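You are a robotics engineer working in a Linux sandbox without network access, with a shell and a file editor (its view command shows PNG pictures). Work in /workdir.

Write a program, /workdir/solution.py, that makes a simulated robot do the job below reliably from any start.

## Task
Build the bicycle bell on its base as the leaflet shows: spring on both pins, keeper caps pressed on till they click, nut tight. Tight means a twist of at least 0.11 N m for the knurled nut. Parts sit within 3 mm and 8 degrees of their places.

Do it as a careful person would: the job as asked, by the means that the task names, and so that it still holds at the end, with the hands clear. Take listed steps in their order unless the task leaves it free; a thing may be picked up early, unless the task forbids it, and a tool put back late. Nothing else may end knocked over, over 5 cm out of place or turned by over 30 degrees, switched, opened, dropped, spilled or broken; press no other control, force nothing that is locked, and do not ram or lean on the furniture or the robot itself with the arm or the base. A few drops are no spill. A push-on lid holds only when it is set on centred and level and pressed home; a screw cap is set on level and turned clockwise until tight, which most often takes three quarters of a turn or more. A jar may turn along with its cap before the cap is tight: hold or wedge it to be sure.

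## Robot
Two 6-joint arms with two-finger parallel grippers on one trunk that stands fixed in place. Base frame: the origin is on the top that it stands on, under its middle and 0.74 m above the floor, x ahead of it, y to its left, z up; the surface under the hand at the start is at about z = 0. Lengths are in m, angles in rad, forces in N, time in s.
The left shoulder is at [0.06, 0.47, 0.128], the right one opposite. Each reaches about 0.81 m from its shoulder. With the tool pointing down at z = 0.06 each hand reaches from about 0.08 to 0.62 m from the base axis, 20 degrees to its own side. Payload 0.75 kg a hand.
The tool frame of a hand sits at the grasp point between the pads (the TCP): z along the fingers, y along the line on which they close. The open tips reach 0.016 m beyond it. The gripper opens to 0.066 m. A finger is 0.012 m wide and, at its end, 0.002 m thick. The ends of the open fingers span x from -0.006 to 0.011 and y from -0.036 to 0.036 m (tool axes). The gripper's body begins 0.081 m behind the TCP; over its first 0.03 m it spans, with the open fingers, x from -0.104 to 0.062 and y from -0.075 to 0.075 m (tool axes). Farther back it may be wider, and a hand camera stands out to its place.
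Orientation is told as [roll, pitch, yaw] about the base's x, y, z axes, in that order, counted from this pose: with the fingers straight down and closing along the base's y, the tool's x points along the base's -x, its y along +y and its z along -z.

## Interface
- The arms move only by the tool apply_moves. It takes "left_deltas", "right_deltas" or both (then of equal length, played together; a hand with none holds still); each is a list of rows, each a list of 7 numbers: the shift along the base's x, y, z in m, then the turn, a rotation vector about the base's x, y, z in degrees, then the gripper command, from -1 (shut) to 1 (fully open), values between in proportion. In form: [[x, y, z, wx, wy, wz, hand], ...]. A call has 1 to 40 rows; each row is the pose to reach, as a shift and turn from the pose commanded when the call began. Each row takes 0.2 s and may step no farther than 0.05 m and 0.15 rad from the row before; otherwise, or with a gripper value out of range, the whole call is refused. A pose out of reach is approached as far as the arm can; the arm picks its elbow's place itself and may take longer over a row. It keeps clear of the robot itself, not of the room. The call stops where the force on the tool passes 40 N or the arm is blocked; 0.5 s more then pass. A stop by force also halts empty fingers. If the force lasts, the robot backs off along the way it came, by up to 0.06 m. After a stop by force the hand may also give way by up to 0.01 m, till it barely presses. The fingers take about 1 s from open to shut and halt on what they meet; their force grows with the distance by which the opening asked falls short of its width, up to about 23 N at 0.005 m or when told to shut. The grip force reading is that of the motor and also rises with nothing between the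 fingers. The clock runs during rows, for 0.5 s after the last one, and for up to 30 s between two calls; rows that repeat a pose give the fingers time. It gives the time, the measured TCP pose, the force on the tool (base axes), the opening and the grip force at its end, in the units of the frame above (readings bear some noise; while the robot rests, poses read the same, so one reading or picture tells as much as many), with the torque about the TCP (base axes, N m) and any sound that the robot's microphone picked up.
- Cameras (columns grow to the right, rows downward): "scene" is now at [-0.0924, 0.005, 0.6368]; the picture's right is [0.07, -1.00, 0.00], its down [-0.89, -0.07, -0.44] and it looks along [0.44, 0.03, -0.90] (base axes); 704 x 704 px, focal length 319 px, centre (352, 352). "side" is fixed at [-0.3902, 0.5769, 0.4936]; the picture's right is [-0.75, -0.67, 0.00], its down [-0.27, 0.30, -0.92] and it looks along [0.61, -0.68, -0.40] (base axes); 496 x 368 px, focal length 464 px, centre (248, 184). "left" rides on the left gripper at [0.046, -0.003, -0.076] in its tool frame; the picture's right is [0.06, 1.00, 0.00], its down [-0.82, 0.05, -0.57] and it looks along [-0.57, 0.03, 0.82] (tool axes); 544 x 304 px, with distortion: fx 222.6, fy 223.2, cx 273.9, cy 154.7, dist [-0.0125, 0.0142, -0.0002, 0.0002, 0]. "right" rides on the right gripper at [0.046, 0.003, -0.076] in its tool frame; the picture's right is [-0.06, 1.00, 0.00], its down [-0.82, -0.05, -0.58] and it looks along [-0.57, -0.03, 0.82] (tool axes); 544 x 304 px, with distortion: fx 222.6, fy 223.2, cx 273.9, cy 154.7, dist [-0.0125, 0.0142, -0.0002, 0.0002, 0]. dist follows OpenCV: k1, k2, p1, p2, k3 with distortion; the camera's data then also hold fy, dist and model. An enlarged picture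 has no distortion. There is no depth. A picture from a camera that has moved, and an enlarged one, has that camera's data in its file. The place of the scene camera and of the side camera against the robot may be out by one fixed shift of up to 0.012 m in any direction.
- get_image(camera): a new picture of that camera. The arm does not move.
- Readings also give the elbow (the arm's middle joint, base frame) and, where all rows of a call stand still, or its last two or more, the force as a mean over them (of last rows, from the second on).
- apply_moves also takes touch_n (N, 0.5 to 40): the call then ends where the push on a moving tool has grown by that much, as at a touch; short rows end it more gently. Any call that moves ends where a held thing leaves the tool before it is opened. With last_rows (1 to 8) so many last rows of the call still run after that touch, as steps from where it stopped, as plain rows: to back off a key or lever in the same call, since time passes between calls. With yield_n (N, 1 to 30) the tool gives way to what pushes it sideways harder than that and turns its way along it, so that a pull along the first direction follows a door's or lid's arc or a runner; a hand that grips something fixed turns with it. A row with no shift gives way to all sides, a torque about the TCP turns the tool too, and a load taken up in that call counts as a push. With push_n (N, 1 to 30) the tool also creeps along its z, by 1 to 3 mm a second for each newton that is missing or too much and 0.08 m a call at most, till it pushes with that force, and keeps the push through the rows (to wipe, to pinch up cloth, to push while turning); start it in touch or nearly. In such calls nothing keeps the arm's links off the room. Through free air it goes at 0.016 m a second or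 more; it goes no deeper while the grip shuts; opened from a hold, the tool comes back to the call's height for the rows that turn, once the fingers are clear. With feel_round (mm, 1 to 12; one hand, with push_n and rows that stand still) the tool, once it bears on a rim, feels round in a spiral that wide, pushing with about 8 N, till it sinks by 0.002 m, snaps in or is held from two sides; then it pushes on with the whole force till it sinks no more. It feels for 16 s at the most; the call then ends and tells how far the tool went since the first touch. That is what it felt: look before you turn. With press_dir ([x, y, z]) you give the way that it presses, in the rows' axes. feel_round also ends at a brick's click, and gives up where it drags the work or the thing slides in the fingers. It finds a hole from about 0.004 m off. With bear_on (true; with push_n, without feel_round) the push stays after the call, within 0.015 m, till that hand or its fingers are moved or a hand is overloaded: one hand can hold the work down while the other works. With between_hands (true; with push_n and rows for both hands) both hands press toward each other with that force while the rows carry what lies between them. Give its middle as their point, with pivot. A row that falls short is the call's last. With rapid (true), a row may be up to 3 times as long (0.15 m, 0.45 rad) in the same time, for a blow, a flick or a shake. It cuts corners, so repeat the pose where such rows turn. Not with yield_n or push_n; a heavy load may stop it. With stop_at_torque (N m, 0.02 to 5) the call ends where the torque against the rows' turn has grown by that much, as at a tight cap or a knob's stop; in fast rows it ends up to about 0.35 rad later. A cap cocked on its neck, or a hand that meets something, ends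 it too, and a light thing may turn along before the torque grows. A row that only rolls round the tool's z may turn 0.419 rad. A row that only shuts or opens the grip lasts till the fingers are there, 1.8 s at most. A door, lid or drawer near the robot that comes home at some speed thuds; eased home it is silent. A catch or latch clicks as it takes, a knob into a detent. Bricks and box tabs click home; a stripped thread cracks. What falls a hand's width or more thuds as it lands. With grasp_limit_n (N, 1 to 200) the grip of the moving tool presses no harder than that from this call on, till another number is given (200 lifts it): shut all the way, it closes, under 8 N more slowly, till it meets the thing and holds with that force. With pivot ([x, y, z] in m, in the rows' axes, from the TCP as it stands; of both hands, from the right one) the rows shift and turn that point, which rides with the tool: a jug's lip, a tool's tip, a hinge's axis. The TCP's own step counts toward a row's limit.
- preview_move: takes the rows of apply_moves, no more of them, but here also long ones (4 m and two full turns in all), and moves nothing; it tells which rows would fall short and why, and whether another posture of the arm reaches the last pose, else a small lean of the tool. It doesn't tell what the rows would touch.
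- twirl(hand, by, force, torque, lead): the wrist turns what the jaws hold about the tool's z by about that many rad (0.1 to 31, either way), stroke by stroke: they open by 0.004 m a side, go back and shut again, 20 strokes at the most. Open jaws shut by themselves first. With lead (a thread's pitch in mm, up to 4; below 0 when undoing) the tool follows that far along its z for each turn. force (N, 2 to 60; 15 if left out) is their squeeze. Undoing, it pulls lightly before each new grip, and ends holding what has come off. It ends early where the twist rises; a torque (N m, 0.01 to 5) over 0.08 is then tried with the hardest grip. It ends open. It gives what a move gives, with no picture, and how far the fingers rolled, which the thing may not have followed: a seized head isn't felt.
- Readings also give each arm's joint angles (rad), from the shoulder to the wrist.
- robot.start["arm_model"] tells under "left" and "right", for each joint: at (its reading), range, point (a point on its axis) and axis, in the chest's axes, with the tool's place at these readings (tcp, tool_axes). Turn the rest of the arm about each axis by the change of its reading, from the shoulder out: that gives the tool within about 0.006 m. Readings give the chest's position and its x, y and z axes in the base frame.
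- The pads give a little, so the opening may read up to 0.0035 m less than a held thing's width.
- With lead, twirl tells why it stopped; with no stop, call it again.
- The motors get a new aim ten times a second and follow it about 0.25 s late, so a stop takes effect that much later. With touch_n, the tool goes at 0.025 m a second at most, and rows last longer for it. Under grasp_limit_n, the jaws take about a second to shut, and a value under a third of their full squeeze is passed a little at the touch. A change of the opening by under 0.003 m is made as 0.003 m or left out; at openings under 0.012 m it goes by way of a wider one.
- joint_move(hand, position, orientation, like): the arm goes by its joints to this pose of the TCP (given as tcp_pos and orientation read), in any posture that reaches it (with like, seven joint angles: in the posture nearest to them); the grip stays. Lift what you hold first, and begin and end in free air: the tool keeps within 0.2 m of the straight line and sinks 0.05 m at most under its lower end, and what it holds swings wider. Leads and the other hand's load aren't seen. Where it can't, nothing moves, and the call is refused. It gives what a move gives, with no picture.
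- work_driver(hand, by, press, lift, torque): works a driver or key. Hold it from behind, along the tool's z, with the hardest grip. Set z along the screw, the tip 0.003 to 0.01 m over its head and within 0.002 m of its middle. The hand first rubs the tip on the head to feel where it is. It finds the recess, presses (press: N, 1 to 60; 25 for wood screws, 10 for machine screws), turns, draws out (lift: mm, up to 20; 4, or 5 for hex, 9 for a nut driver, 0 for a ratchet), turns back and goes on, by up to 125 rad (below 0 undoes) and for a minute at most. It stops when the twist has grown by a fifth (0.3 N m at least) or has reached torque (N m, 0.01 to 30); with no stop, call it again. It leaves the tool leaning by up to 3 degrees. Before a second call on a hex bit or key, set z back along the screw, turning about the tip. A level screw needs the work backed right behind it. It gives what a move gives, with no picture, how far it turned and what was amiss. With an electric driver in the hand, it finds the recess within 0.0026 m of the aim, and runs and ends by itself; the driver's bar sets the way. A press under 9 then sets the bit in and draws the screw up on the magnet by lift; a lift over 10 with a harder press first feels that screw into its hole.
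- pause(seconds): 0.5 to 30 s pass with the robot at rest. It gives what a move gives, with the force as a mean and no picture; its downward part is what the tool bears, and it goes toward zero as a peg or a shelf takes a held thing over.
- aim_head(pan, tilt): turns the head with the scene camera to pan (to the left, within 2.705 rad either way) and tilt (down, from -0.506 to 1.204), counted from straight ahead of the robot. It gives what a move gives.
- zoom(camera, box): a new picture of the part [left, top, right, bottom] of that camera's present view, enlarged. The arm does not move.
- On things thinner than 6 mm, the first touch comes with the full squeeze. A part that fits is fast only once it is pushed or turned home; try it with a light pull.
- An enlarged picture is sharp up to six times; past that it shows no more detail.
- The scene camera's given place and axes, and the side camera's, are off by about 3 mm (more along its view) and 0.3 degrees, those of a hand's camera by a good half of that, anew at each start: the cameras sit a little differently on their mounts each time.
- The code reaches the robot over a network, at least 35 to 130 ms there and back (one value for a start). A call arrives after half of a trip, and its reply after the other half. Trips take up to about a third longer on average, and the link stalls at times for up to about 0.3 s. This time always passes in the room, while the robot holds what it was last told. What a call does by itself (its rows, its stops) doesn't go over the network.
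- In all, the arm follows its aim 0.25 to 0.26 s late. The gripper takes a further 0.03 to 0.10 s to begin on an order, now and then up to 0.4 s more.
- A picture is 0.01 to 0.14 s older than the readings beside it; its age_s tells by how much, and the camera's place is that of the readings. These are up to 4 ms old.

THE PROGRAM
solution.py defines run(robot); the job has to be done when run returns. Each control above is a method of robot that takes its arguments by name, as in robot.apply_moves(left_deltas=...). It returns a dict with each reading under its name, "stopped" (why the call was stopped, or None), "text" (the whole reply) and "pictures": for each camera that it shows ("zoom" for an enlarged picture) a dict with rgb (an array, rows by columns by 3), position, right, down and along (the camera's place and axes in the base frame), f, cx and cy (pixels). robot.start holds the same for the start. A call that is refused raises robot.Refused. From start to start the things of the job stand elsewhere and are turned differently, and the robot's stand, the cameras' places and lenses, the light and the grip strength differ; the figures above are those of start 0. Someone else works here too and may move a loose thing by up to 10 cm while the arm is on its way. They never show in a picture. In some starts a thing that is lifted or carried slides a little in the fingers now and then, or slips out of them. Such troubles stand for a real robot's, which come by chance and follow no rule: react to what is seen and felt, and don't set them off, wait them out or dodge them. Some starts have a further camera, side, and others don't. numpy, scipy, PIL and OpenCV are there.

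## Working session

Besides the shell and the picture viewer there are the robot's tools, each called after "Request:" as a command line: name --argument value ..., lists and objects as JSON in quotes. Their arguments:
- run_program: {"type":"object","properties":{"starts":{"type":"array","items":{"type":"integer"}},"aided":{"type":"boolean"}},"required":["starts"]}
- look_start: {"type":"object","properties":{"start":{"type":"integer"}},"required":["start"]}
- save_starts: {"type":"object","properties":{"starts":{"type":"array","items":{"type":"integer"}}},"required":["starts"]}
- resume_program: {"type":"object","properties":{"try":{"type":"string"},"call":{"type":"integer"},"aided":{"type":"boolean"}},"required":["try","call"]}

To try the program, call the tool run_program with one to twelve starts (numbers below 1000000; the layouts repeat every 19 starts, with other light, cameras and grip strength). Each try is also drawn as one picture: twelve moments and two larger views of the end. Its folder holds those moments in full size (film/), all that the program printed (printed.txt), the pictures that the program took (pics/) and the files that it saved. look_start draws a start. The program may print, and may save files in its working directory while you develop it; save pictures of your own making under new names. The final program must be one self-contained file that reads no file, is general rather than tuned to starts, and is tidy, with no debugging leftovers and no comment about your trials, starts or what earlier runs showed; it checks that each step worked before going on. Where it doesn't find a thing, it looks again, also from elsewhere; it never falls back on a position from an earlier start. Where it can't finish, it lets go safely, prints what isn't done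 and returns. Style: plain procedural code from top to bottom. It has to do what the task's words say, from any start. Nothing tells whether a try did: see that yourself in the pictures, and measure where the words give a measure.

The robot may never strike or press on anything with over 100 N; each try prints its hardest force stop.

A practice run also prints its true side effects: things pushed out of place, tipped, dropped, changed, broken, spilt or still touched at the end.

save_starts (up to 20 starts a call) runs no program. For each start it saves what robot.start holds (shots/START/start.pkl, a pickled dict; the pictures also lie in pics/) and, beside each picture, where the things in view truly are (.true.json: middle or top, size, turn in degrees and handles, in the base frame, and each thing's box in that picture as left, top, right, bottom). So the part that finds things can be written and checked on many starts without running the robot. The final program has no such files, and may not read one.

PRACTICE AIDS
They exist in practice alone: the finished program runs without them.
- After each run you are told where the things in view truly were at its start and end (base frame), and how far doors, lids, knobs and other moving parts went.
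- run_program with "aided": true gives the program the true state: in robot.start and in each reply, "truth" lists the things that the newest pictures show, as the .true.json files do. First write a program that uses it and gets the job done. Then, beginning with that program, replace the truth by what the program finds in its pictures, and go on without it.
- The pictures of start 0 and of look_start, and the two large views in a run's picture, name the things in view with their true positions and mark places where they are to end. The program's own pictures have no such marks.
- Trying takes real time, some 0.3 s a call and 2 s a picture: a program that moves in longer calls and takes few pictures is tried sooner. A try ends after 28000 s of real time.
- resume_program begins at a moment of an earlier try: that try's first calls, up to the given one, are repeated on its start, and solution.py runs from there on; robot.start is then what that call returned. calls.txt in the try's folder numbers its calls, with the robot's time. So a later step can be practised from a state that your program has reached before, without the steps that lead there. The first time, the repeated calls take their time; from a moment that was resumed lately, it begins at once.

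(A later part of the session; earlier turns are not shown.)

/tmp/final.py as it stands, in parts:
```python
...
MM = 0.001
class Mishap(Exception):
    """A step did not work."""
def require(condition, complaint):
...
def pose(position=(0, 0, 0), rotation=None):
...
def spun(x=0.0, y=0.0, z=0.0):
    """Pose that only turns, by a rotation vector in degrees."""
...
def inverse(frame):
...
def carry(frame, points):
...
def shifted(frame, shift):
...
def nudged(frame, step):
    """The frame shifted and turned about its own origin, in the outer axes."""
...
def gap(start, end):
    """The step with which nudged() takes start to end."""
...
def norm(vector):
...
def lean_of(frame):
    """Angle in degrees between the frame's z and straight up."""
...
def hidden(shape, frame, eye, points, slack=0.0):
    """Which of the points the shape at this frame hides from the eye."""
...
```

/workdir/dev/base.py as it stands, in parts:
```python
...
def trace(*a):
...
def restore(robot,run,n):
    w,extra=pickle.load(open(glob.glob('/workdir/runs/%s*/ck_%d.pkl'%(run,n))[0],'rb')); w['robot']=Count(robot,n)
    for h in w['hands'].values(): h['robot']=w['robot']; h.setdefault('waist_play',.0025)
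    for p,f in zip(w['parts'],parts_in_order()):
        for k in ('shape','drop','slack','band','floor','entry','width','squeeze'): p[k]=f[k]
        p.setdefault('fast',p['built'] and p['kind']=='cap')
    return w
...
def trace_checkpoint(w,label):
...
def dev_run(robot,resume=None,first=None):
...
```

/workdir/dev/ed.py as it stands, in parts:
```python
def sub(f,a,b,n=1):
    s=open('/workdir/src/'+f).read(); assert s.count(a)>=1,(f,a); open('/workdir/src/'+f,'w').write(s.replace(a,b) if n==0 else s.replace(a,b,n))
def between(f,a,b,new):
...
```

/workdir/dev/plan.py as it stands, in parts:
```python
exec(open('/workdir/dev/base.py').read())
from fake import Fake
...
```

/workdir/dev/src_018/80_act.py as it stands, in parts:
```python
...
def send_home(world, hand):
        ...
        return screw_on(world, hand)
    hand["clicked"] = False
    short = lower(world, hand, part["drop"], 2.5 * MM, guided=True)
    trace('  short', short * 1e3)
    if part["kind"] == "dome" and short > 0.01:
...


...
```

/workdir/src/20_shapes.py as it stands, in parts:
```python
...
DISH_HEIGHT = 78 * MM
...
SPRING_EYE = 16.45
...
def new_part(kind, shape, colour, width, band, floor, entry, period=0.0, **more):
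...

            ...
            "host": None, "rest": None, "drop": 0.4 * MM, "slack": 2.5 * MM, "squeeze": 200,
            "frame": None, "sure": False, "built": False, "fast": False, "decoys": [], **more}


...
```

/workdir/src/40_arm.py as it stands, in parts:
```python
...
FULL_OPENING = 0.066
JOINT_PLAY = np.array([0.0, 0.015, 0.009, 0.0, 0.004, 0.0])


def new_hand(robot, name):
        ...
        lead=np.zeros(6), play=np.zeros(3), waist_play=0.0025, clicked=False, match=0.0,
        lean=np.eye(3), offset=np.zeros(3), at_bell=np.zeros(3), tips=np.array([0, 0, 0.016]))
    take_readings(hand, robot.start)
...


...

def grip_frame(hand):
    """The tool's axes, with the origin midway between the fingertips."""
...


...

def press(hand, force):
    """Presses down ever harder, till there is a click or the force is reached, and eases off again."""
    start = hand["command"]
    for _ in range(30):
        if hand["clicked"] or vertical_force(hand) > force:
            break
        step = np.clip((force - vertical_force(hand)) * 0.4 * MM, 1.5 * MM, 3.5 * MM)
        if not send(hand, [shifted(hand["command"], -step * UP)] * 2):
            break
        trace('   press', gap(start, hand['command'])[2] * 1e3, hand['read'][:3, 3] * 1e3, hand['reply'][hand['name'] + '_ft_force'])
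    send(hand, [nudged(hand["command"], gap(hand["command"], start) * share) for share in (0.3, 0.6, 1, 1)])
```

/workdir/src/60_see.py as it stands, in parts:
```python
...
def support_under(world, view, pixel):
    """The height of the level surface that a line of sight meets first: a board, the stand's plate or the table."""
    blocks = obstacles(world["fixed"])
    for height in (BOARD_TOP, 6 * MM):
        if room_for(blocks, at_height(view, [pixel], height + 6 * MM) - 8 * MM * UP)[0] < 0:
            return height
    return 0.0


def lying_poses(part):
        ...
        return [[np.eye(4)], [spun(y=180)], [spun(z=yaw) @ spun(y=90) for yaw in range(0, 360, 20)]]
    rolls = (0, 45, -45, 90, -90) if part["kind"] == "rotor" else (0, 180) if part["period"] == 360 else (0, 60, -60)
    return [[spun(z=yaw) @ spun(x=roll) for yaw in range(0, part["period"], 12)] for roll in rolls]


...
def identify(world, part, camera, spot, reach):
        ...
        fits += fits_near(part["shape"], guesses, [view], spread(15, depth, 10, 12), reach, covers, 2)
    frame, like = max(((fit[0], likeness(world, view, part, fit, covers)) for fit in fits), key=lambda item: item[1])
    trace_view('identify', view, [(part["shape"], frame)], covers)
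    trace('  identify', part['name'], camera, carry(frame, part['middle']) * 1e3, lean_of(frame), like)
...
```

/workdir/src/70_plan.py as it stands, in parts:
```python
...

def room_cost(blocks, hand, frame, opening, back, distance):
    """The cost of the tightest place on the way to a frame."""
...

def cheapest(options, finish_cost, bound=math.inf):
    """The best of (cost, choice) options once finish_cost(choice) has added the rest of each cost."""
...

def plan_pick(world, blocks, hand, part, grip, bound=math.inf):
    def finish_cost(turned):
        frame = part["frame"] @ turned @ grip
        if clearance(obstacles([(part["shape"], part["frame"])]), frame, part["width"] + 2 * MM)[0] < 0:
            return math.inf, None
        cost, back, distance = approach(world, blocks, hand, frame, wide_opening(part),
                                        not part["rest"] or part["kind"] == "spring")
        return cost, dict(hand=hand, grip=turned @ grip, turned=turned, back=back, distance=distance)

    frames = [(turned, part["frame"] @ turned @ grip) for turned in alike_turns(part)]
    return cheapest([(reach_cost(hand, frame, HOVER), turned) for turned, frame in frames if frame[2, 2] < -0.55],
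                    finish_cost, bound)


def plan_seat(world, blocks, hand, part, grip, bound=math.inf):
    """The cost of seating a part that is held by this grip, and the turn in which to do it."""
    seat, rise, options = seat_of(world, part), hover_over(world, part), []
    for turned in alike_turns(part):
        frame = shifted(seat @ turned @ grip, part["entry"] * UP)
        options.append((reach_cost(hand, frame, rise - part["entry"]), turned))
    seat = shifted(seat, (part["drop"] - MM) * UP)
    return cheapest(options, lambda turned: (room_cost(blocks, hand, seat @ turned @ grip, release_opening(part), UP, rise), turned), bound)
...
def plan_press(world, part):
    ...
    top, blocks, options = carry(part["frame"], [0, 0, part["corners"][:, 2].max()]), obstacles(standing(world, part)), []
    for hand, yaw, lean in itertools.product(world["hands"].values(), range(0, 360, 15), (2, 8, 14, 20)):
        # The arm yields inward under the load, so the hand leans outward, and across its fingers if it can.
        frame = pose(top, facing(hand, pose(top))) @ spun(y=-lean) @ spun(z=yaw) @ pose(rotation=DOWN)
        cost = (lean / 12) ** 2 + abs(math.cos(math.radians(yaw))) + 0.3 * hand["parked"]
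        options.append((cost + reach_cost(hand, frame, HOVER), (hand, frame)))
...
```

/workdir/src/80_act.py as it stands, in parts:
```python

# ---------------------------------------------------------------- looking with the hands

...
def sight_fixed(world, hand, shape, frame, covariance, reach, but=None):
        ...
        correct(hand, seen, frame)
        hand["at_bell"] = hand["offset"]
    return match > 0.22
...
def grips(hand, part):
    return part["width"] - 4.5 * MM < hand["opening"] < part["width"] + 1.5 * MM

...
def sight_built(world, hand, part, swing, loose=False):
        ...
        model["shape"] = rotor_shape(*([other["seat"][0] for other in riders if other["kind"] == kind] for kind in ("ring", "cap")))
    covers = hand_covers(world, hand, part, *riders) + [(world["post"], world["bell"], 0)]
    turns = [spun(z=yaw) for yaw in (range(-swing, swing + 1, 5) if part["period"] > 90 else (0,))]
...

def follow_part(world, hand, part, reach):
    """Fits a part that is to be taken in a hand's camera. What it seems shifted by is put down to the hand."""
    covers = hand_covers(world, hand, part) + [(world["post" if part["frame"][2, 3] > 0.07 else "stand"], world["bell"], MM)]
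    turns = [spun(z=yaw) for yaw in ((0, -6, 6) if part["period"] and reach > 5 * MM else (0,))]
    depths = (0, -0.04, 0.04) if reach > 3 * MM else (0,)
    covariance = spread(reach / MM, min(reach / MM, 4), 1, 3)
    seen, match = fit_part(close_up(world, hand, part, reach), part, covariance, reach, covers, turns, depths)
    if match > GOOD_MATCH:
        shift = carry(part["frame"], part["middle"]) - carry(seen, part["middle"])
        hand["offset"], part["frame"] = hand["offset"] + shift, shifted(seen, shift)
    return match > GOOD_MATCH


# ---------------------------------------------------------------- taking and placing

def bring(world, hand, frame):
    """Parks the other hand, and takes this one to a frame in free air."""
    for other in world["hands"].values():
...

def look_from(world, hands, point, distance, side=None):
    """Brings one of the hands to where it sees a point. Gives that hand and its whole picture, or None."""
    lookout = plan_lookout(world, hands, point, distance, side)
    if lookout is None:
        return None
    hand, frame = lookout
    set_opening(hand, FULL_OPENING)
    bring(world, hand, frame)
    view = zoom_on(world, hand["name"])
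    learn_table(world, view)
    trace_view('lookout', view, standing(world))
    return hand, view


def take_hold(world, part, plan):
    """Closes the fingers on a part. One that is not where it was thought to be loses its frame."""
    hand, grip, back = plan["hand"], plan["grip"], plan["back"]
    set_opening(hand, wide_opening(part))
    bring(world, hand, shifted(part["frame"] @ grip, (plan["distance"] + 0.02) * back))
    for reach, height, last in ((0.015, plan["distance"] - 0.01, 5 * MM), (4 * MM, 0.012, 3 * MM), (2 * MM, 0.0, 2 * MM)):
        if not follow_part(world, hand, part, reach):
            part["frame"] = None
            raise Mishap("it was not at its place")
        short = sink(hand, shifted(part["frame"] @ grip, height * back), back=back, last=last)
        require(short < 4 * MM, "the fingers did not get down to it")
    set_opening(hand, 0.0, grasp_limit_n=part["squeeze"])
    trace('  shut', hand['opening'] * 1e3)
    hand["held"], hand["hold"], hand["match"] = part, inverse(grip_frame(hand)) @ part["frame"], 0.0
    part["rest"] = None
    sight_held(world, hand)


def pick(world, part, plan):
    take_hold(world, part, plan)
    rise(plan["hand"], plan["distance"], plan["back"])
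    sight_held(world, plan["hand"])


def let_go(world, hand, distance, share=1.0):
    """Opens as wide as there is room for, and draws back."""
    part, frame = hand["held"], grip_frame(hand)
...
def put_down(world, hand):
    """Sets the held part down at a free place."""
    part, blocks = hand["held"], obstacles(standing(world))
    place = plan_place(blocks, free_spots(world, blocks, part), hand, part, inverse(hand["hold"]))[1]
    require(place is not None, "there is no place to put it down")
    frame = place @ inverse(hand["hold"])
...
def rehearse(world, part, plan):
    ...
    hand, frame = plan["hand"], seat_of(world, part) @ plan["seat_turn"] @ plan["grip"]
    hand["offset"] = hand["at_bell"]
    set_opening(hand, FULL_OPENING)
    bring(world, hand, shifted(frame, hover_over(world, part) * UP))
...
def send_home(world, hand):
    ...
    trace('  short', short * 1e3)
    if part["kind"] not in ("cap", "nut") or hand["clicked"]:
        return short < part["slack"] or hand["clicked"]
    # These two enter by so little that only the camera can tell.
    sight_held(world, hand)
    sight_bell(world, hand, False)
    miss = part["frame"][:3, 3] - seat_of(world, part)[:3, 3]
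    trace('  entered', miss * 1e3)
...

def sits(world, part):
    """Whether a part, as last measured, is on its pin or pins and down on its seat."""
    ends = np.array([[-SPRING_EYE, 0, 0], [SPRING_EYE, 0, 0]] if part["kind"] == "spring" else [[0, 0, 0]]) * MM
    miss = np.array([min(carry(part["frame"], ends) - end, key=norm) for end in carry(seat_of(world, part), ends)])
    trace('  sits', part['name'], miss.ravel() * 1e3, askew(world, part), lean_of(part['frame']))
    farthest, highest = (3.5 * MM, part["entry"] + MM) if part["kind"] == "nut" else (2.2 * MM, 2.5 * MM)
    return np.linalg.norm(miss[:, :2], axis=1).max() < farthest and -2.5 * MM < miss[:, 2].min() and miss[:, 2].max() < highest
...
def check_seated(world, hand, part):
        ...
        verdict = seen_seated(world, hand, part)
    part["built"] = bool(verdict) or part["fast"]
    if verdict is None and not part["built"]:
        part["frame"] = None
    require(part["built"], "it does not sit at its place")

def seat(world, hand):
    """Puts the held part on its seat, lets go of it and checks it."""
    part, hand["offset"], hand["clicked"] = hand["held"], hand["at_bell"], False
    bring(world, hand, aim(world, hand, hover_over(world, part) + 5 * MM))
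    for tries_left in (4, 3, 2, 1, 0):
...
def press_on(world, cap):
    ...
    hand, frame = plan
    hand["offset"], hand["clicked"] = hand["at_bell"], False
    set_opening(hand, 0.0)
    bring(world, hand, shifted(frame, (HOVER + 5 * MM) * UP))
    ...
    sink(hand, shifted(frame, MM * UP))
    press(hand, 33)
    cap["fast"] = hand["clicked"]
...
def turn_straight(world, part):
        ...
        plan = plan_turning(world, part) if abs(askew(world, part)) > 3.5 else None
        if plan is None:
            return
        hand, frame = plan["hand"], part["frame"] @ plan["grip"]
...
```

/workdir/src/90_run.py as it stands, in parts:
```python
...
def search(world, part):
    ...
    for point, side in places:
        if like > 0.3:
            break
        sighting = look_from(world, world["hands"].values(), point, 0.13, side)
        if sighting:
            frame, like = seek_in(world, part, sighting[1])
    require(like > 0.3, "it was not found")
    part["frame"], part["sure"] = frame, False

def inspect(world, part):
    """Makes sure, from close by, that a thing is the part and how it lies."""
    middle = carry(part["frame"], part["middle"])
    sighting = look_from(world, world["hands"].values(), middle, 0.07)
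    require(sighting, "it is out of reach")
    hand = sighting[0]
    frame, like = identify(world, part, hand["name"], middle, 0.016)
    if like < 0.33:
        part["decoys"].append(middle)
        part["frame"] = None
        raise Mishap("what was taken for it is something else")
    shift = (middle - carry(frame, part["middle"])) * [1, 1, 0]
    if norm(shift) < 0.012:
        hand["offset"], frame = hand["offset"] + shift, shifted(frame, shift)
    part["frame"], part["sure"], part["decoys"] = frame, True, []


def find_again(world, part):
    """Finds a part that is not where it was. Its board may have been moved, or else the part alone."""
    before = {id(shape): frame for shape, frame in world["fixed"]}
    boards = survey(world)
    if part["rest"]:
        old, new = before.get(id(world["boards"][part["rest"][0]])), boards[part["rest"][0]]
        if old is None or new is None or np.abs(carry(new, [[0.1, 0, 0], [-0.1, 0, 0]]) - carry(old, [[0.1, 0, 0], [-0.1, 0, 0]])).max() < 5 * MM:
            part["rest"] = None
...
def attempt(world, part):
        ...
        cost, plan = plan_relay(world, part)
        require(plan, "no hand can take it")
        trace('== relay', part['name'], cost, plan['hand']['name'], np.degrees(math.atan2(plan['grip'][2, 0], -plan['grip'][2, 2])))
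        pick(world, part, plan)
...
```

View /tmp/m.png

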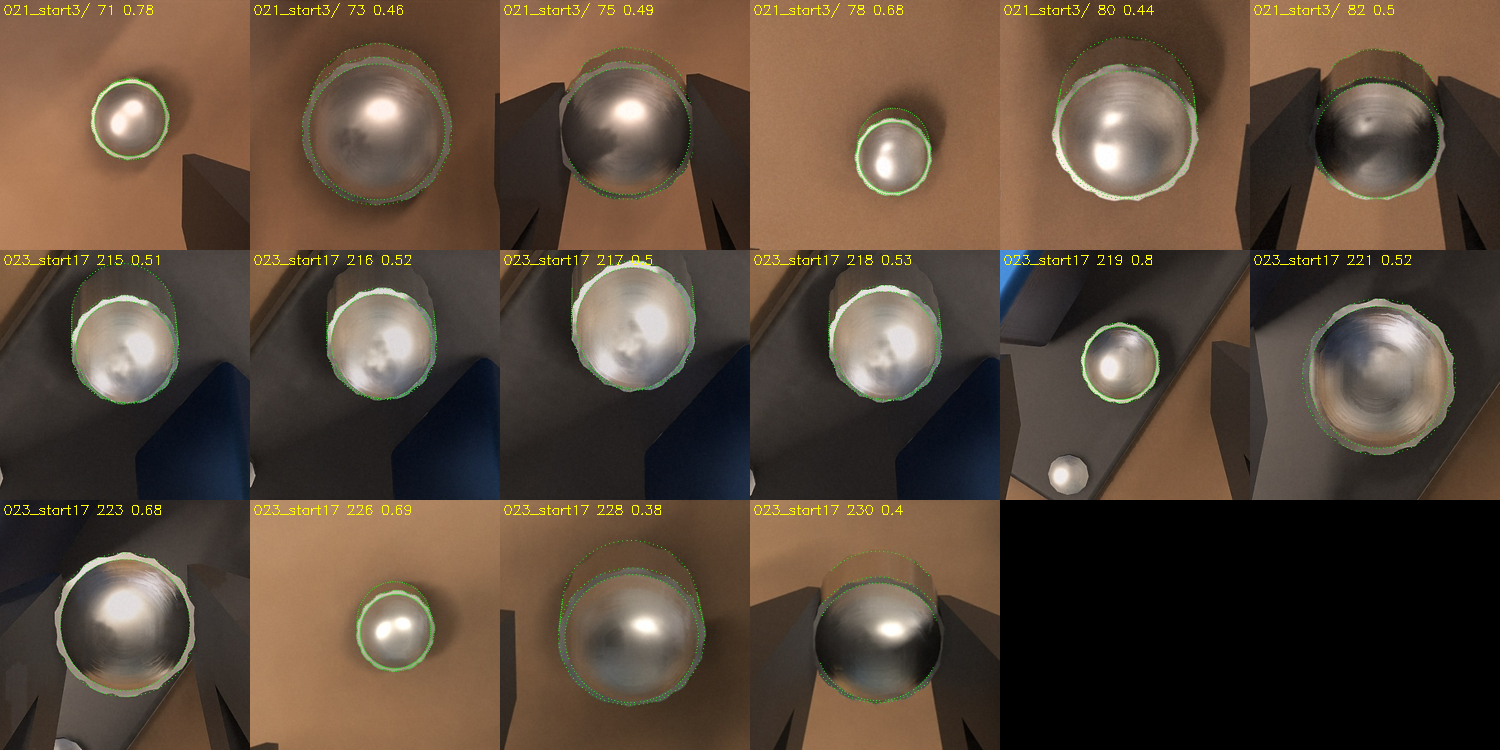

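```bash
cd /workdir; python - <<'E'
exec(open('dev/ed.py').read())
# ---- corrections kept from the bell
sub('40_arm.py','at_bell=np.zeros(3),','at_bell=(np.eye(3), np.zeros(3)),')
sub('40_arm.py','''def grip_frame(hand):''','''def trust_bell(hand):
    """Takes up again the corrections that the hand's camera last found at the bell."""
    hand["lean"], hand["offset"] = hand["at_bell"]


def grip_frame(hand):''')
sub('80_act.py','hand["at_bell"] = hand["offset"]','hand["at_bell"] = hand["lean"], hand["offset"]')
sub('80_act.py','    hand["offset"] = hand["at_bell"]\n','    trust_bell(hand)\n',0)
sub('80_act.py','''    part, hand["offset"], hand["clicked"] = hand["held"], hand["at_bell"], False
''','''    part, hand["clicked"] = hand["held"], False
    trust_bell(hand)
''')
sub('80_act.py','''    hand["offset"], hand["clicked"] = hand["at_bell"], False
''','''    hand["clicked"] = False
    trust_bell(hand)
''')
sub('80_act.py','part["width"] - 4.5 * MM < hand','part["width"] - 3.8 * MM < hand')
# ---- press
sub('40_arm.py','''JOINT_PLAY = np.array([0.0, 0.015, 0.009, 0.0, 0.004, 0.0])
''','''JOINT_PLAY = np.array([0.0, 0.015, 0.009, 0.0, 0.004, 0.0])
JOINT_STIFFNESS = np.array([43.0, 265.0, 227.0, 10.4, 37.0, 10.4])  # N m per rad
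''')
between('40_arm.py','def press(hand, force):','','''def press(hand, force):
    """Presses down ever harder, till there is a click or the force is reached, and eases off again.

    Each joint is told to turn by as much as it yields under the load, so that the push stays upright."""
    start, place, angles = hand["command"], grip_frame(hand)[:3, 3], arm_angles(hand, hand["read"])
    heights = [carry(arm_pose(hand, angles + step)[0], hand["tips"])[2] for step in 1e-3 * np.eye(7, 6)]
    yields = (heights[6] - np.array(heights[:6])) / 1e-3 / JOINT_STIFFNESS
    aside = np.zeros(3)
    for load in np.arange(3, 50, 2.5):
        aside += 0.5 * (place - grip_frame(hand)[:3, 3]) * [1, 1, 0]
        command = shifted(arm_pose(hand, arm_angles(hand, start) + load * yields)[0], aside)
        if hand["clicked"] or vertical_force(hand) > force or norm(aside) > 0.02 or not send(hand, [command] * 2):
            break
        trace('   press', load, gap(start, hand['command'])[:3] * 1e3, (grip_frame(hand)[:3, 3] - place) * 1e3, hand['reply'][hand['name'] + '_ft_force'])
    send(hand, [nudged(hand["command"], gap(hand["command"], start) * share) for share in (0.3, 0.6, 1, 1)])
''')
sub('70_plan.py','''range(0, 360, 15), (2, 8, 14, 20)):
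        # The arm yields inward under the load, so the hand leans outward, and across its fingers if it can.
''','''range(0, 360, 15), (0, 7, 14, 20)):
''')
sub('70_plan.py','(lean / 12) ** 2 + abs(math.cos(math.radians(yaw))) + 0.3','(lean / 10) ** 2 + abs(math.cos(math.radians(yaw))) * lean / 10 + 0.3')
sub('80_act.py','press(hand, 33)','press(hand, 34)')
# ---- approach
between('70_plan.py','def room_cost(','def cheapest(','''def room_cost(blocks, hand, frame, opening, back, distance, flare=0.0):
    """The cost of the tightest place on the way to a frame. With flare, more room is wanted farther back."""
    cost = 0.0
    for step in np.linspace(3 * MM, distance, max(3, int(distance / 0.013) if flare else 0)):
        tips, body = clearance(blocks, shifted(frame, step * back), opening)
        if tips < 1.6 * MM or body < 6 * MM:
            return math.inf
        cost = max(cost, 400 * max(0, 4 * MM + flare * step - tips) + 50 * max(0, 0.03 - body))
    return cost if arm_clearance(blocks, hand, arm_angles(hand, as_read(hand, frame))) > 0 else math.inf


def approach(world, blocks, hand, frame, opening, slanted):
    """The cost and the way of coming to a frame on the table: from above, or else along the fingers."""
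    if clearance(blocks, frame, opening)[0] > 0.1 * MM:
        ways = [(0.0, UP, HOVER), (0.5, -frame[:3, 2], 2 * HOVER)]
        for extra, back, distance in ways[:2 if slanted else 1]:
            # The hand arrives some millimetres off its aim, so it starts from where there is room for that.
            while distance < 0.11 and min(clearance(blocks, shifted(frame, (distance + 0.02) * back), opening)) < 0.012:
                distance += 0.015
            eyes = [carry(shifted(frame, step * back) @ pose(-hand["tips"]), world["lenses"][hand["name"]]["mount"][:3, 3])
                    for step in (0.01, distance)]
            cost = room_cost(blocks, hand, frame, opening, back, distance, 0.05)
            spot = frame[None, :3, 3] + 6 * MM * UP
            blind = frame[2, 3] < DISH_HEIGHT and any(hidden(world["stand"], world["bell"], eye, spot, 4 * MM)[0] for eye in eyes)
            if cost < math.inf and not blind:
                return cost + extra, back, distance
    return math.inf, None, None


''')
between('70_plan.py','def plan_pick(','def plan_seat(','''def plan_pick(world, blocks, hand, part, grip, bound=math.inf):
    """The cost of taking a part by this grip, and the way to do it. Ways that have failed cost more."""
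    def finish_cost(turned):
        frame = part["frame"] @ turned @ grip
        if clearance(obstacles([(part["shape"], part["frame"])]), frame, part["width"] + 2 * MM)[0] >= 0:
            for extra, opening in ((0, wide_opening(part)), (2, release_opening(part)))[:1 if part["rest"] else 2]:
                cost, back, distance = approach(world, blocks, hand, frame, opening, not part["rest"] or part["kind"] == "spring")
                if cost < math.inf:
                    return cost + extra, dict(hand=hand, grip=turned @ grip, turned=turned, back=back, distance=distance, opening=opening)
        return math.inf, None

    options = []
    for turned in alike_turns(part):
        frame = part["frame"] @ turned @ grip
        if frame[2, 2] < -0.55:
            failures = sum(norm(gap(frame, other)[3:]) < 0.4 for name, other in part["failed"] if name == hand["name"])
            options.append((reach_cost(hand, frame, HOVER) + 1.2 * failures, turned))
    return cheapest(options, finish_cost, bound)


''')
sub('20_shapes.py','"decoys": [],','"decoys": [], "failed": [],')
# ---- looking and taking
between('80_act.py','def follow_part(','# ----------------','''def follow_part(world, hand, part, reach):
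    """Fits a part that is to be taken in a hand's camera. What it seems shifted by is put down to the hand."""
    covers = hand_covers(world, hand, part) + [(world["post" if part["frame"][2, 3] > 0.07 else "stand"], world["bell"], MM)]
    turns = [spun(z=yaw) for yaw in ((0, -6, 6) if part["period"] and reach > 5 * MM else (0,))]
    depths = (0, -0.04, 0.04) if reach > 3 * MM else (0,)
    rolls = part["kind"] == "spring" and not part["rest"]
    covariance = spread(reach / MM, min(reach / MM, 4), 8 if rolls else 1, 3)
    seen, match = fit_part(close_up(world, hand, part, reach), part, covariance, reach, covers, turns, depths)
    # A part's peg looks much like the part.
    found = match > (0.36 if part["rest"] and not part["built"] else GOOD_MATCH)
    if found:
        shift = carry(part["frame"], part["middle"]) - carry(seen, part["middle"])
        hand["offset"], part["frame"] = hand["offset"] + shift, shifted(seen, shift)
    return found


''')
between('80_act.py','def look_from(','def let_go(','''def look_from(world, hands, point, distance, side=None):
    """Brings one of the hands to where it sees a point. Gives that hand and its whole picture, or None."""
    lookout = plan_lookout(world, hands, point, distance, side)
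    if lookout is None:
        return None
    hand, frame = lookout
    trust_bell(hand)
    set_opening(hand, FULL_OPENING)
    bring(world, hand, frame)
    view = zoom_on(world, hand["name"])
    view["placed"] = sight_surroundings(world, hand, view)
    learn_table(world, view)
    return hand, view


def pick(world, part, plan):
    """Takes a part and lifts it. One that is not where it was thought to be loses its frame."""
    hand, grip, back = plan["hand"], plan["grip"], plan["back"]
    set_opening(hand, plan["opening"], grasp_limit_n=200)
    bring(world, hand, shifted(part["frame"] @ grip, (plan["distance"] + 0.02) * back))
    if not part["rest"]:
        sight_surroundings(world, hand, zoom_on(world, hand["name"]))
    part["failed"].append((hand["name"], part["frame"] @ grip))
    for reach, height, last in ((0.015, plan["distance"] - 0.01, 5 * MM), (4 * MM, 0.012, 3 * MM), (2 * MM, 0.0, 2 * MM)):
        if not follow_part(world, hand, part, reach):
            part["frame"] = None
            raise Mishap("it was not at its place")
        short = sink(hand, shifted(part["frame"] @ grip, height * back), back=back, last=last)
        require(short < 4 * MM, "the fingers did not get down to it")
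    set_opening(hand, 0.0, grasp_limit_n=part["squeeze"])
    trace('  shut', hand['opening'] * 1e3)
    hand["held"], hand["hold"], hand["match"] = part, inverse(grip_frame(hand)) @ part["frame"], 0.0
    part["rest"] = None
    sight_held(world, hand)
    rise(hand, plan["distance"], back)
    sight_held(world, hand)
    part["failed"].pop()


''')
sub('80_act.py','''    part, blocks = hand["held"], obstacles(standing(world))
    place =''','''    part, blocks = hand["held"], obstacles(standing(world))
    trust_bell(hand)
    place =''')
sub('80_act.py','''    if part["kind"] not in ("cap", "nut") or hand["clicked"]:
        return short < part["slack"] or hand["clicked"]
    # These two enter by so little that only the camera can tell.
    sight_held(world, hand)
    sight_bell(world, hand, False)
''','''    if part["kind"] not in ("spring", "cap", "nut") or hand["clicked"]:
        return short < part["slack"] or hand["clicked"]
    # These enter by so little, or slip past their pins so easily, that only the camera can tell.
    sight_held(world, hand)
    sight_bell(world, hand, False)
    if part["kind"] == "spring":
        return short < part["slack"] and np.linalg.norm(off_seat(world, part)[:, :2], axis=1).max() < 2 * MM
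''')
sub('80_act.py','''def sits(world, part):
    """Whether a part, as last measured, is on its pin or pins and down on its seat."""
    ends = np.array([[-SPRING_EYE, 0, 0], [SPRING_EYE, 0, 0]] if part["kind"] == "spring" else [[0, 0, 0]]) * MM
    miss = np.array([min(carry(part["frame"], ends) - end, key=norm) for end in carry(seat_of(world, part), ends)])
    trace('  sits', part['name'], miss.ravel() * 1e3, askew(world, part), lean_of(part['frame']))
''','''def off_seat(world, part):
    """How far a part's bore, or each of the spring's eyes, is from where it is to end."""
    ends = np.array([[-SPRING_EYE, 0, 0], [SPRING_EYE, 0, 0]] if part["kind"] == "spring" else [[0, 0, 0]]) * MM
    miss = np.array([min(carry(part["frame"], ends) - end, key=norm) for end in carry(seat_of(world, part), ends)])
    trace('  off', part['name'], miss.ravel() * 1e3, askew(world, part), lean_of(part['frame']))
    return miss


def sits(world, part):
    """Whether a part, as last measured, is on its pin or pins and down on its seat."""
    miss = off_seat(world, part)
''')
sub('80_act.py','''    covers = hand_covers(world, hand, part, *riders) +''','''    covers = hand_covers(world, hand, part, *riders, part["kind"] == "spring" and part["host"]) +''')
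sub('80_act.py','''    part["built"] = bool(verdict) or part["fast"]
    if verdict is None and not part["built"]:
        part["frame"] = None
''','''    part["built"] = bool(verdict) or part["fast"]
    if verdict is None and not part["built"]:
        part["frame"] = None
''')
# ---- finding
sub('60_see.py','(0, 60, -60)','(0, 30, -30, 60, -60)')
sub('60_see.py','''    frame, like = max(((fit[0], likeness(world, view, part, fit, covers)) for fit in fits), key=lambda item: item[1])
''','''    blocks = obstacles(world["fixed"])
    # A fit that lies inside something fixed has found a peg or a screw.
    free = room_for(blocks, at_height(view, [project(view, carry(fit[0], part["middle"])) for fit in fits], floor + 5 * MM)) > MM
    frame, like = max(((fit[0], likeness(world, view, part, fit, covers) * (1 if fine else 0.5)) for fit, fine in zip(fits, free)),
                      key=lambda item: item[1])
''')
sub('90_run.py','''        if like > 0.3:
            break
        sighting = look_from(world, world["hands"].values(), point, 0.13, side)
        if sighting:
            frame, like = seek_in(world, part, sighting[1])
''','''        if like > (0.3 if point is places[0][0] else 0.42):
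            break
        sighting = look_from(world, world["hands"].values(), point, 0.13, side)
        if sighting:
            frame, like = max((frame, like), seek_in(world, part, sighting[1]), key=lambda item: item[1])
''')
between('90_run.py','def inspect(','def find_again(','''def inspect(world, part):
    """Makes sure, from close by, that a thing is the part and how it lies."""
    middle = carry(part["frame"], part["middle"])
    # How far the spring has rolled shows only when it is seen lengthwise.
    side = part["frame"][:3, 0] if part["kind"] == "spring" else None
    sighting = look_from(world, world["hands"].values(), middle, 0.07, side)
    require(sighting, "it is out of reach")
    hand, view = sighting
    frame, like = identify(world, part, hand["name"], middle, 0.016)
    if like < 0.42:
        again = identify(world, part, hand["name"], middle, 0.035)
        frame, like = max((frame, like), identify(world, part, hand["name"], carry(again[0], part["middle"]), 5 * MM),
                          key=lambda item: item[1])
    if like < 0.33:
        part["decoys"].append(middle)
        part["frame"] = None
        raise Mishap("what was taken for it is something else")
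    shift = (middle - carry(frame, part["middle"])) * [1, 1, 0]
    if norm(shift) < 0.012 and not view["placed"]:
        hand["offset"], frame = hand["offset"] + shift, shifted(frame, shift)
    part["frame"], part["sure"], part["decoys"] = frame, True, []


''')
sub('90_run.py','''        require(plan, "no hand can take it")
''','''        part["sure"] = plan is not None
        require(plan, "no hand can take it")
''')
sub('90_run.py','''    if plan is None:
        cost, plan = plan_relay''','''    if plan is None:
        cost, plan = plan_relay''')
s=open('dev/base.py').read()
s=s.replace("h.setdefault('waist_play',.0025)","h['at_bell']=h['at_bell'] if isinstance(h['at_bell'],tuple) else (h['lean'],h['at_bell'])")
s=s.replace("        p.setdefault('fast',","        p.setdefault('failed',[]); p.setdefault('fast',")
open('dev/base.py','w').write(s)
E
grep -n "take_hold\|at_bell" src/*.py | cut -c1-140; python dev/build.py; (python dev/plan.py "range(0,19,2)" > /tmp/p0.txt 2>&1 &  python dev/plan.py "range(1,19,2)" > /tmp/p1.txt 2>&1; wait); cat /tmp/p0.txt /tmp/p1.txt | sort -n
```

```text
src/40_arm.py:26:        lean=np.eye(3), offset=np.zeros(3), at_bell=(np.eye(3), np.zeros(3)), tips=np.array([0, 0, 0.016]))
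src/40_arm.py:95:    hand["lean"], hand["offset"] = hand["at_bell"]
src/80_act.py:43:        hand["at_bell"] = hand["lean"], hand["offset"]
unused top: set()
shadow in add_prism {'corner'}
shadow in outlines {'high', 'low'}
shadow in edge_peaks {'slide'}
shadow in sink {'play', 'askew'}
shadow in rise {'play'}
shadow in zoom_on {'high', 'low'}
shadow in lying_poses {'roll'}
shadow in identify {'rise'}
shadow in reach_cost {'rise'}
shadow in plan_seat {'seat', 'rise'}
shadow in plan_direct {'grips'}
shadow in sight_surroundings {'twist'}
shadow in sight_bell {'seat'}
unused in attempt {'cost'}
lines 2175 long 28
0: leL12(0.4) TL0 spL12(0.9) geL0(0.2) roL12(0.6) riL-24(1.1) riR12(0.7) caR24(1.3) Pl0 caR-12(0.8) Pl0 TL0 doL0(0.1) [nuR0(0.4)>[16 -6  0]] nuL0(0.0) Sl0.0 23s
1: leL0(0.3) TL0 spL12(1.1) geL0(0.2) roL24(1.3) riR24(1.2) riR12(0.7) caR24(1.3) Pl0 caR12(0.8) Pl0 TL0 doL-24(1.3) nuL0(1.0) Sl0.0 17s
2: leL0(0.3) TL0 spL12(0.5) geL0(0.2) roL-12(0.8) riL-12(1.5) riR24(1.2) caR36(1.9) Pl0 caR-24(1.3) Pl0 TL0 doR-24(1.1) nuL0(0.2) Sl0.0 16s
3: leL0(0.3) TL0 spL12(0.6) geL0(0.2) roL0(0.1) riR-12(0.7) riR0(0.3) caR-12(0.8) Pl0 caR0(0.5) Pl0 TL0 doR-12(0.5) [nuL12(1.5)>[32  0  0]] nuL0(0.0) Sl0.0 60s
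4: leL24(1.5) TR0 spR24(1.4) geR-24(1.3) roR0(0.0) riR0(0.4) riR0(0.3) caR0(0.5) Pr0 caR0(0.5) Pr0 TR0 doR0(0.1) [nuR140(6.7)>[27  2  2]] [nuR-48(2.8)>[22  2  1]] nuR0(0.0) Sr0.0 20s
5: leL12(0.4) TL0 spL12(2.6) geL0(0.2) roL-12(0.6) riR-12(0.7) riR0(0.3) caR-12(0.8) Pl0 caR0(0.5) Pl0 TL0 doR-12(0.5) nuL0(0.8) Sl0.0 19s
6: leL0(0.4) TL0 spL12(0.6) geL0(0.2) roL12(0.2) riR-24(1.2) riR12(0.7) caR24(1.3) Pl0 caR12(0.8) Pl0 TL0 doL-24(0.5) nuL0(0.0) Sl0.0 12s
7: leL0(0.5) TL0 spL36s(3.2) geL0(0.2) roL12(0.7) riL-12(0.8) riR-12(0.7) caR-24(1.3) Pl0 caR12(0.8) Pl0 TL0 doR24(0.6) [nuR6(0.2)>[30  0  0]] nuL0(0.0) Sl0.0 19s
8: leR12(0.8) TR12 spR-12(0.9) geR0(0.2) roR0(0.0) riL-12(0.7) riL0(0.4) caL-12(0.8) Pr0 caL0(0.5) Pl0 TL0 doL0(0.3) [nuR-54(9.3)>[28  0  0]] nuR0(0.0) Sr0.0 29s
9: leL12(0.3) TR0 spR12(1.3) geL24(0.9) [roL-72(4.2)>[22  6  1]] roR-12(0.7) riR0(0.4) riR0(0.3) caR0(0.5) Pr0 caR0(0.5) Pr0 TR0 doR0(0.1) nuR0(0.1) Sr0.0 12s
10: leL12(0.4) TL0 spL12(0.9) geL0(0.2) roL-12(0.1) riR-12(1.1) riR12(0.7) caR-12(1.3) Pl0 caR12(0.8) Pl0 TL0 doR24(0.6) [nuR0(0.0)>[12 -4  0]] nuL0(0.0) Sl0.0 13s
11: leL0(0.4) TL0 spL24(1.3) geL0(0.2) roL-24(0.7) riL-24(1.2) riR-24(1.2) caR36(2.0) Pl0 caR-24(1.3) Pl0 TL0 doR36(1.2) [nuR6(0.0)>[14  0  0]] nuL0(0.0) Sl0.0 11s
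12: leL12(0.3) TL0 spL0(1.5) geL0(0.4) roR12(0.3) riR0(0.7) riR0(0.3) caR12(0.8) Pl0 caR12(0.9) Pr0 TL0 doR0(0.2) [nuR42(3.6)>[12 -6  0]] nuR0(0.1) Sr0.0 17s
13: leL12(0.4) TL0 spL12(0.6) geL0(0.2) roL12(0.3) riR-12(0.7) riR0(0.3) caR-12(0.8) Pl0 caR0(0.5) Pl0 TL0 doR-12(0.5) nuR0(0.9) Sl0.0 12s
14: leL12(0.5) TL0 spL12(1.1) geL12(0.5) roR-12(0.2) riR12(0.7) riR0(0.3) caR12(0.8) Pl0 caR0(0.5) Pr0 TL12 doR-12(0.5) nuR0(0.8) Sr0.6 14s
15: leL12(0.4) TL0 spL12(0.5) geL0(0.2) roL0(0.0) riL-24(1.2) riR24(1.1) caR36(1.9) Pl0 caR24(1.3) Pl0 TL0 doR-24(1.2) nuL0(2.4) Sl0.0 10s
16: leL0(0.3) TL0 spL12(0.6) geL0(0.2) roL-12(0.3) riR0(0.4) riR0(0.3) caR0(0.5) Pl0 caR0(0.5) Pr0 TL0 doR0(0.1) nuR0(0.6) Sl0.0 10s
17: leL0(0.4) TL0 spL12(1.2) geL0(0.2) roL0(0.0) riL0(0.5) riL-12(1.0) caL-24(1.6) Pl0 caR-24(1.3) Pl0 TL0 doR36(1.2) [nuL-18(3.1)>[12  4  0]] nuL0(0.0) Sl0.0 23s
18: leL0(0.3) TL0 spL12(1.3) geL0(0.2) roR12(0.3) riR-12(0.7) riR0(0.3) caR-12(0.8) Pl0 caR0(0.5) Pl0 TL0 doR12(0.5) nuR0(0.4) Sl0.0 13s
```

```bash
cd /workdir; python - <<'E'
exec(open('dev/ed.py').read())
between('90_run.py','def build(','def prepare(','''def finished(part):
    return part["fast"] if part["kind"] in ("cap", "nut") else part["built"]


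def build(world, part):
    troubled = False
    for _ in range(12):
        try:
            if troubled:
                recover(world)
            troubled = False
            trace_checkpoint(world, part['name'])
            if not part["built"]:
                attempt(world, part)
            if part["built"]:
                make_fast(world, part)
                return
        except (Mishap, world["robot"].Refused) as mishap:
            print("Trouble with the %s: %s" % (part["name"], mishap))
            trace('MISHAP', part['name'], mishap)
            troubled = True
    raise Mishap("the %s could not be fitted" % part["name"])


''')
between('90_run.py','def run(robot):','','''def withdraw(world, troubled):
    """Leaves both hands empty and clear of the work."""
    for _ in range(3):
        try:
            if troubled:
                recover(world)
            park_both(world)
            return
        except (Mishap, world["robot"].Refused) as mishap:
            print("Trouble drawing back:", mishap)
            troubled = True


def run(robot):
    world = new_world(robot)
    try:
        prepare(world)
        for part in world["parts"]:
            build(world, part)
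    except (Mishap, robot.Refused) as mishap:
        print("Stopped:", mishap)
    undone = [part["name"] for part in world["parts"] if not finished(part)]
    withdraw(world, bool(undone))
    print("Not done: " + ", ".join(undone) if undone else "The bell is built.")
''')
E
python dev/build.py | grep -v shadow; cat > solution.py <<'E'
exec(open('/workdir/dev/base.py').read())
def run(robot): dev_run(robot)
E
```

```text
unused top: set()
unused in attempt {'cost'}
lines 2197 long 28
```

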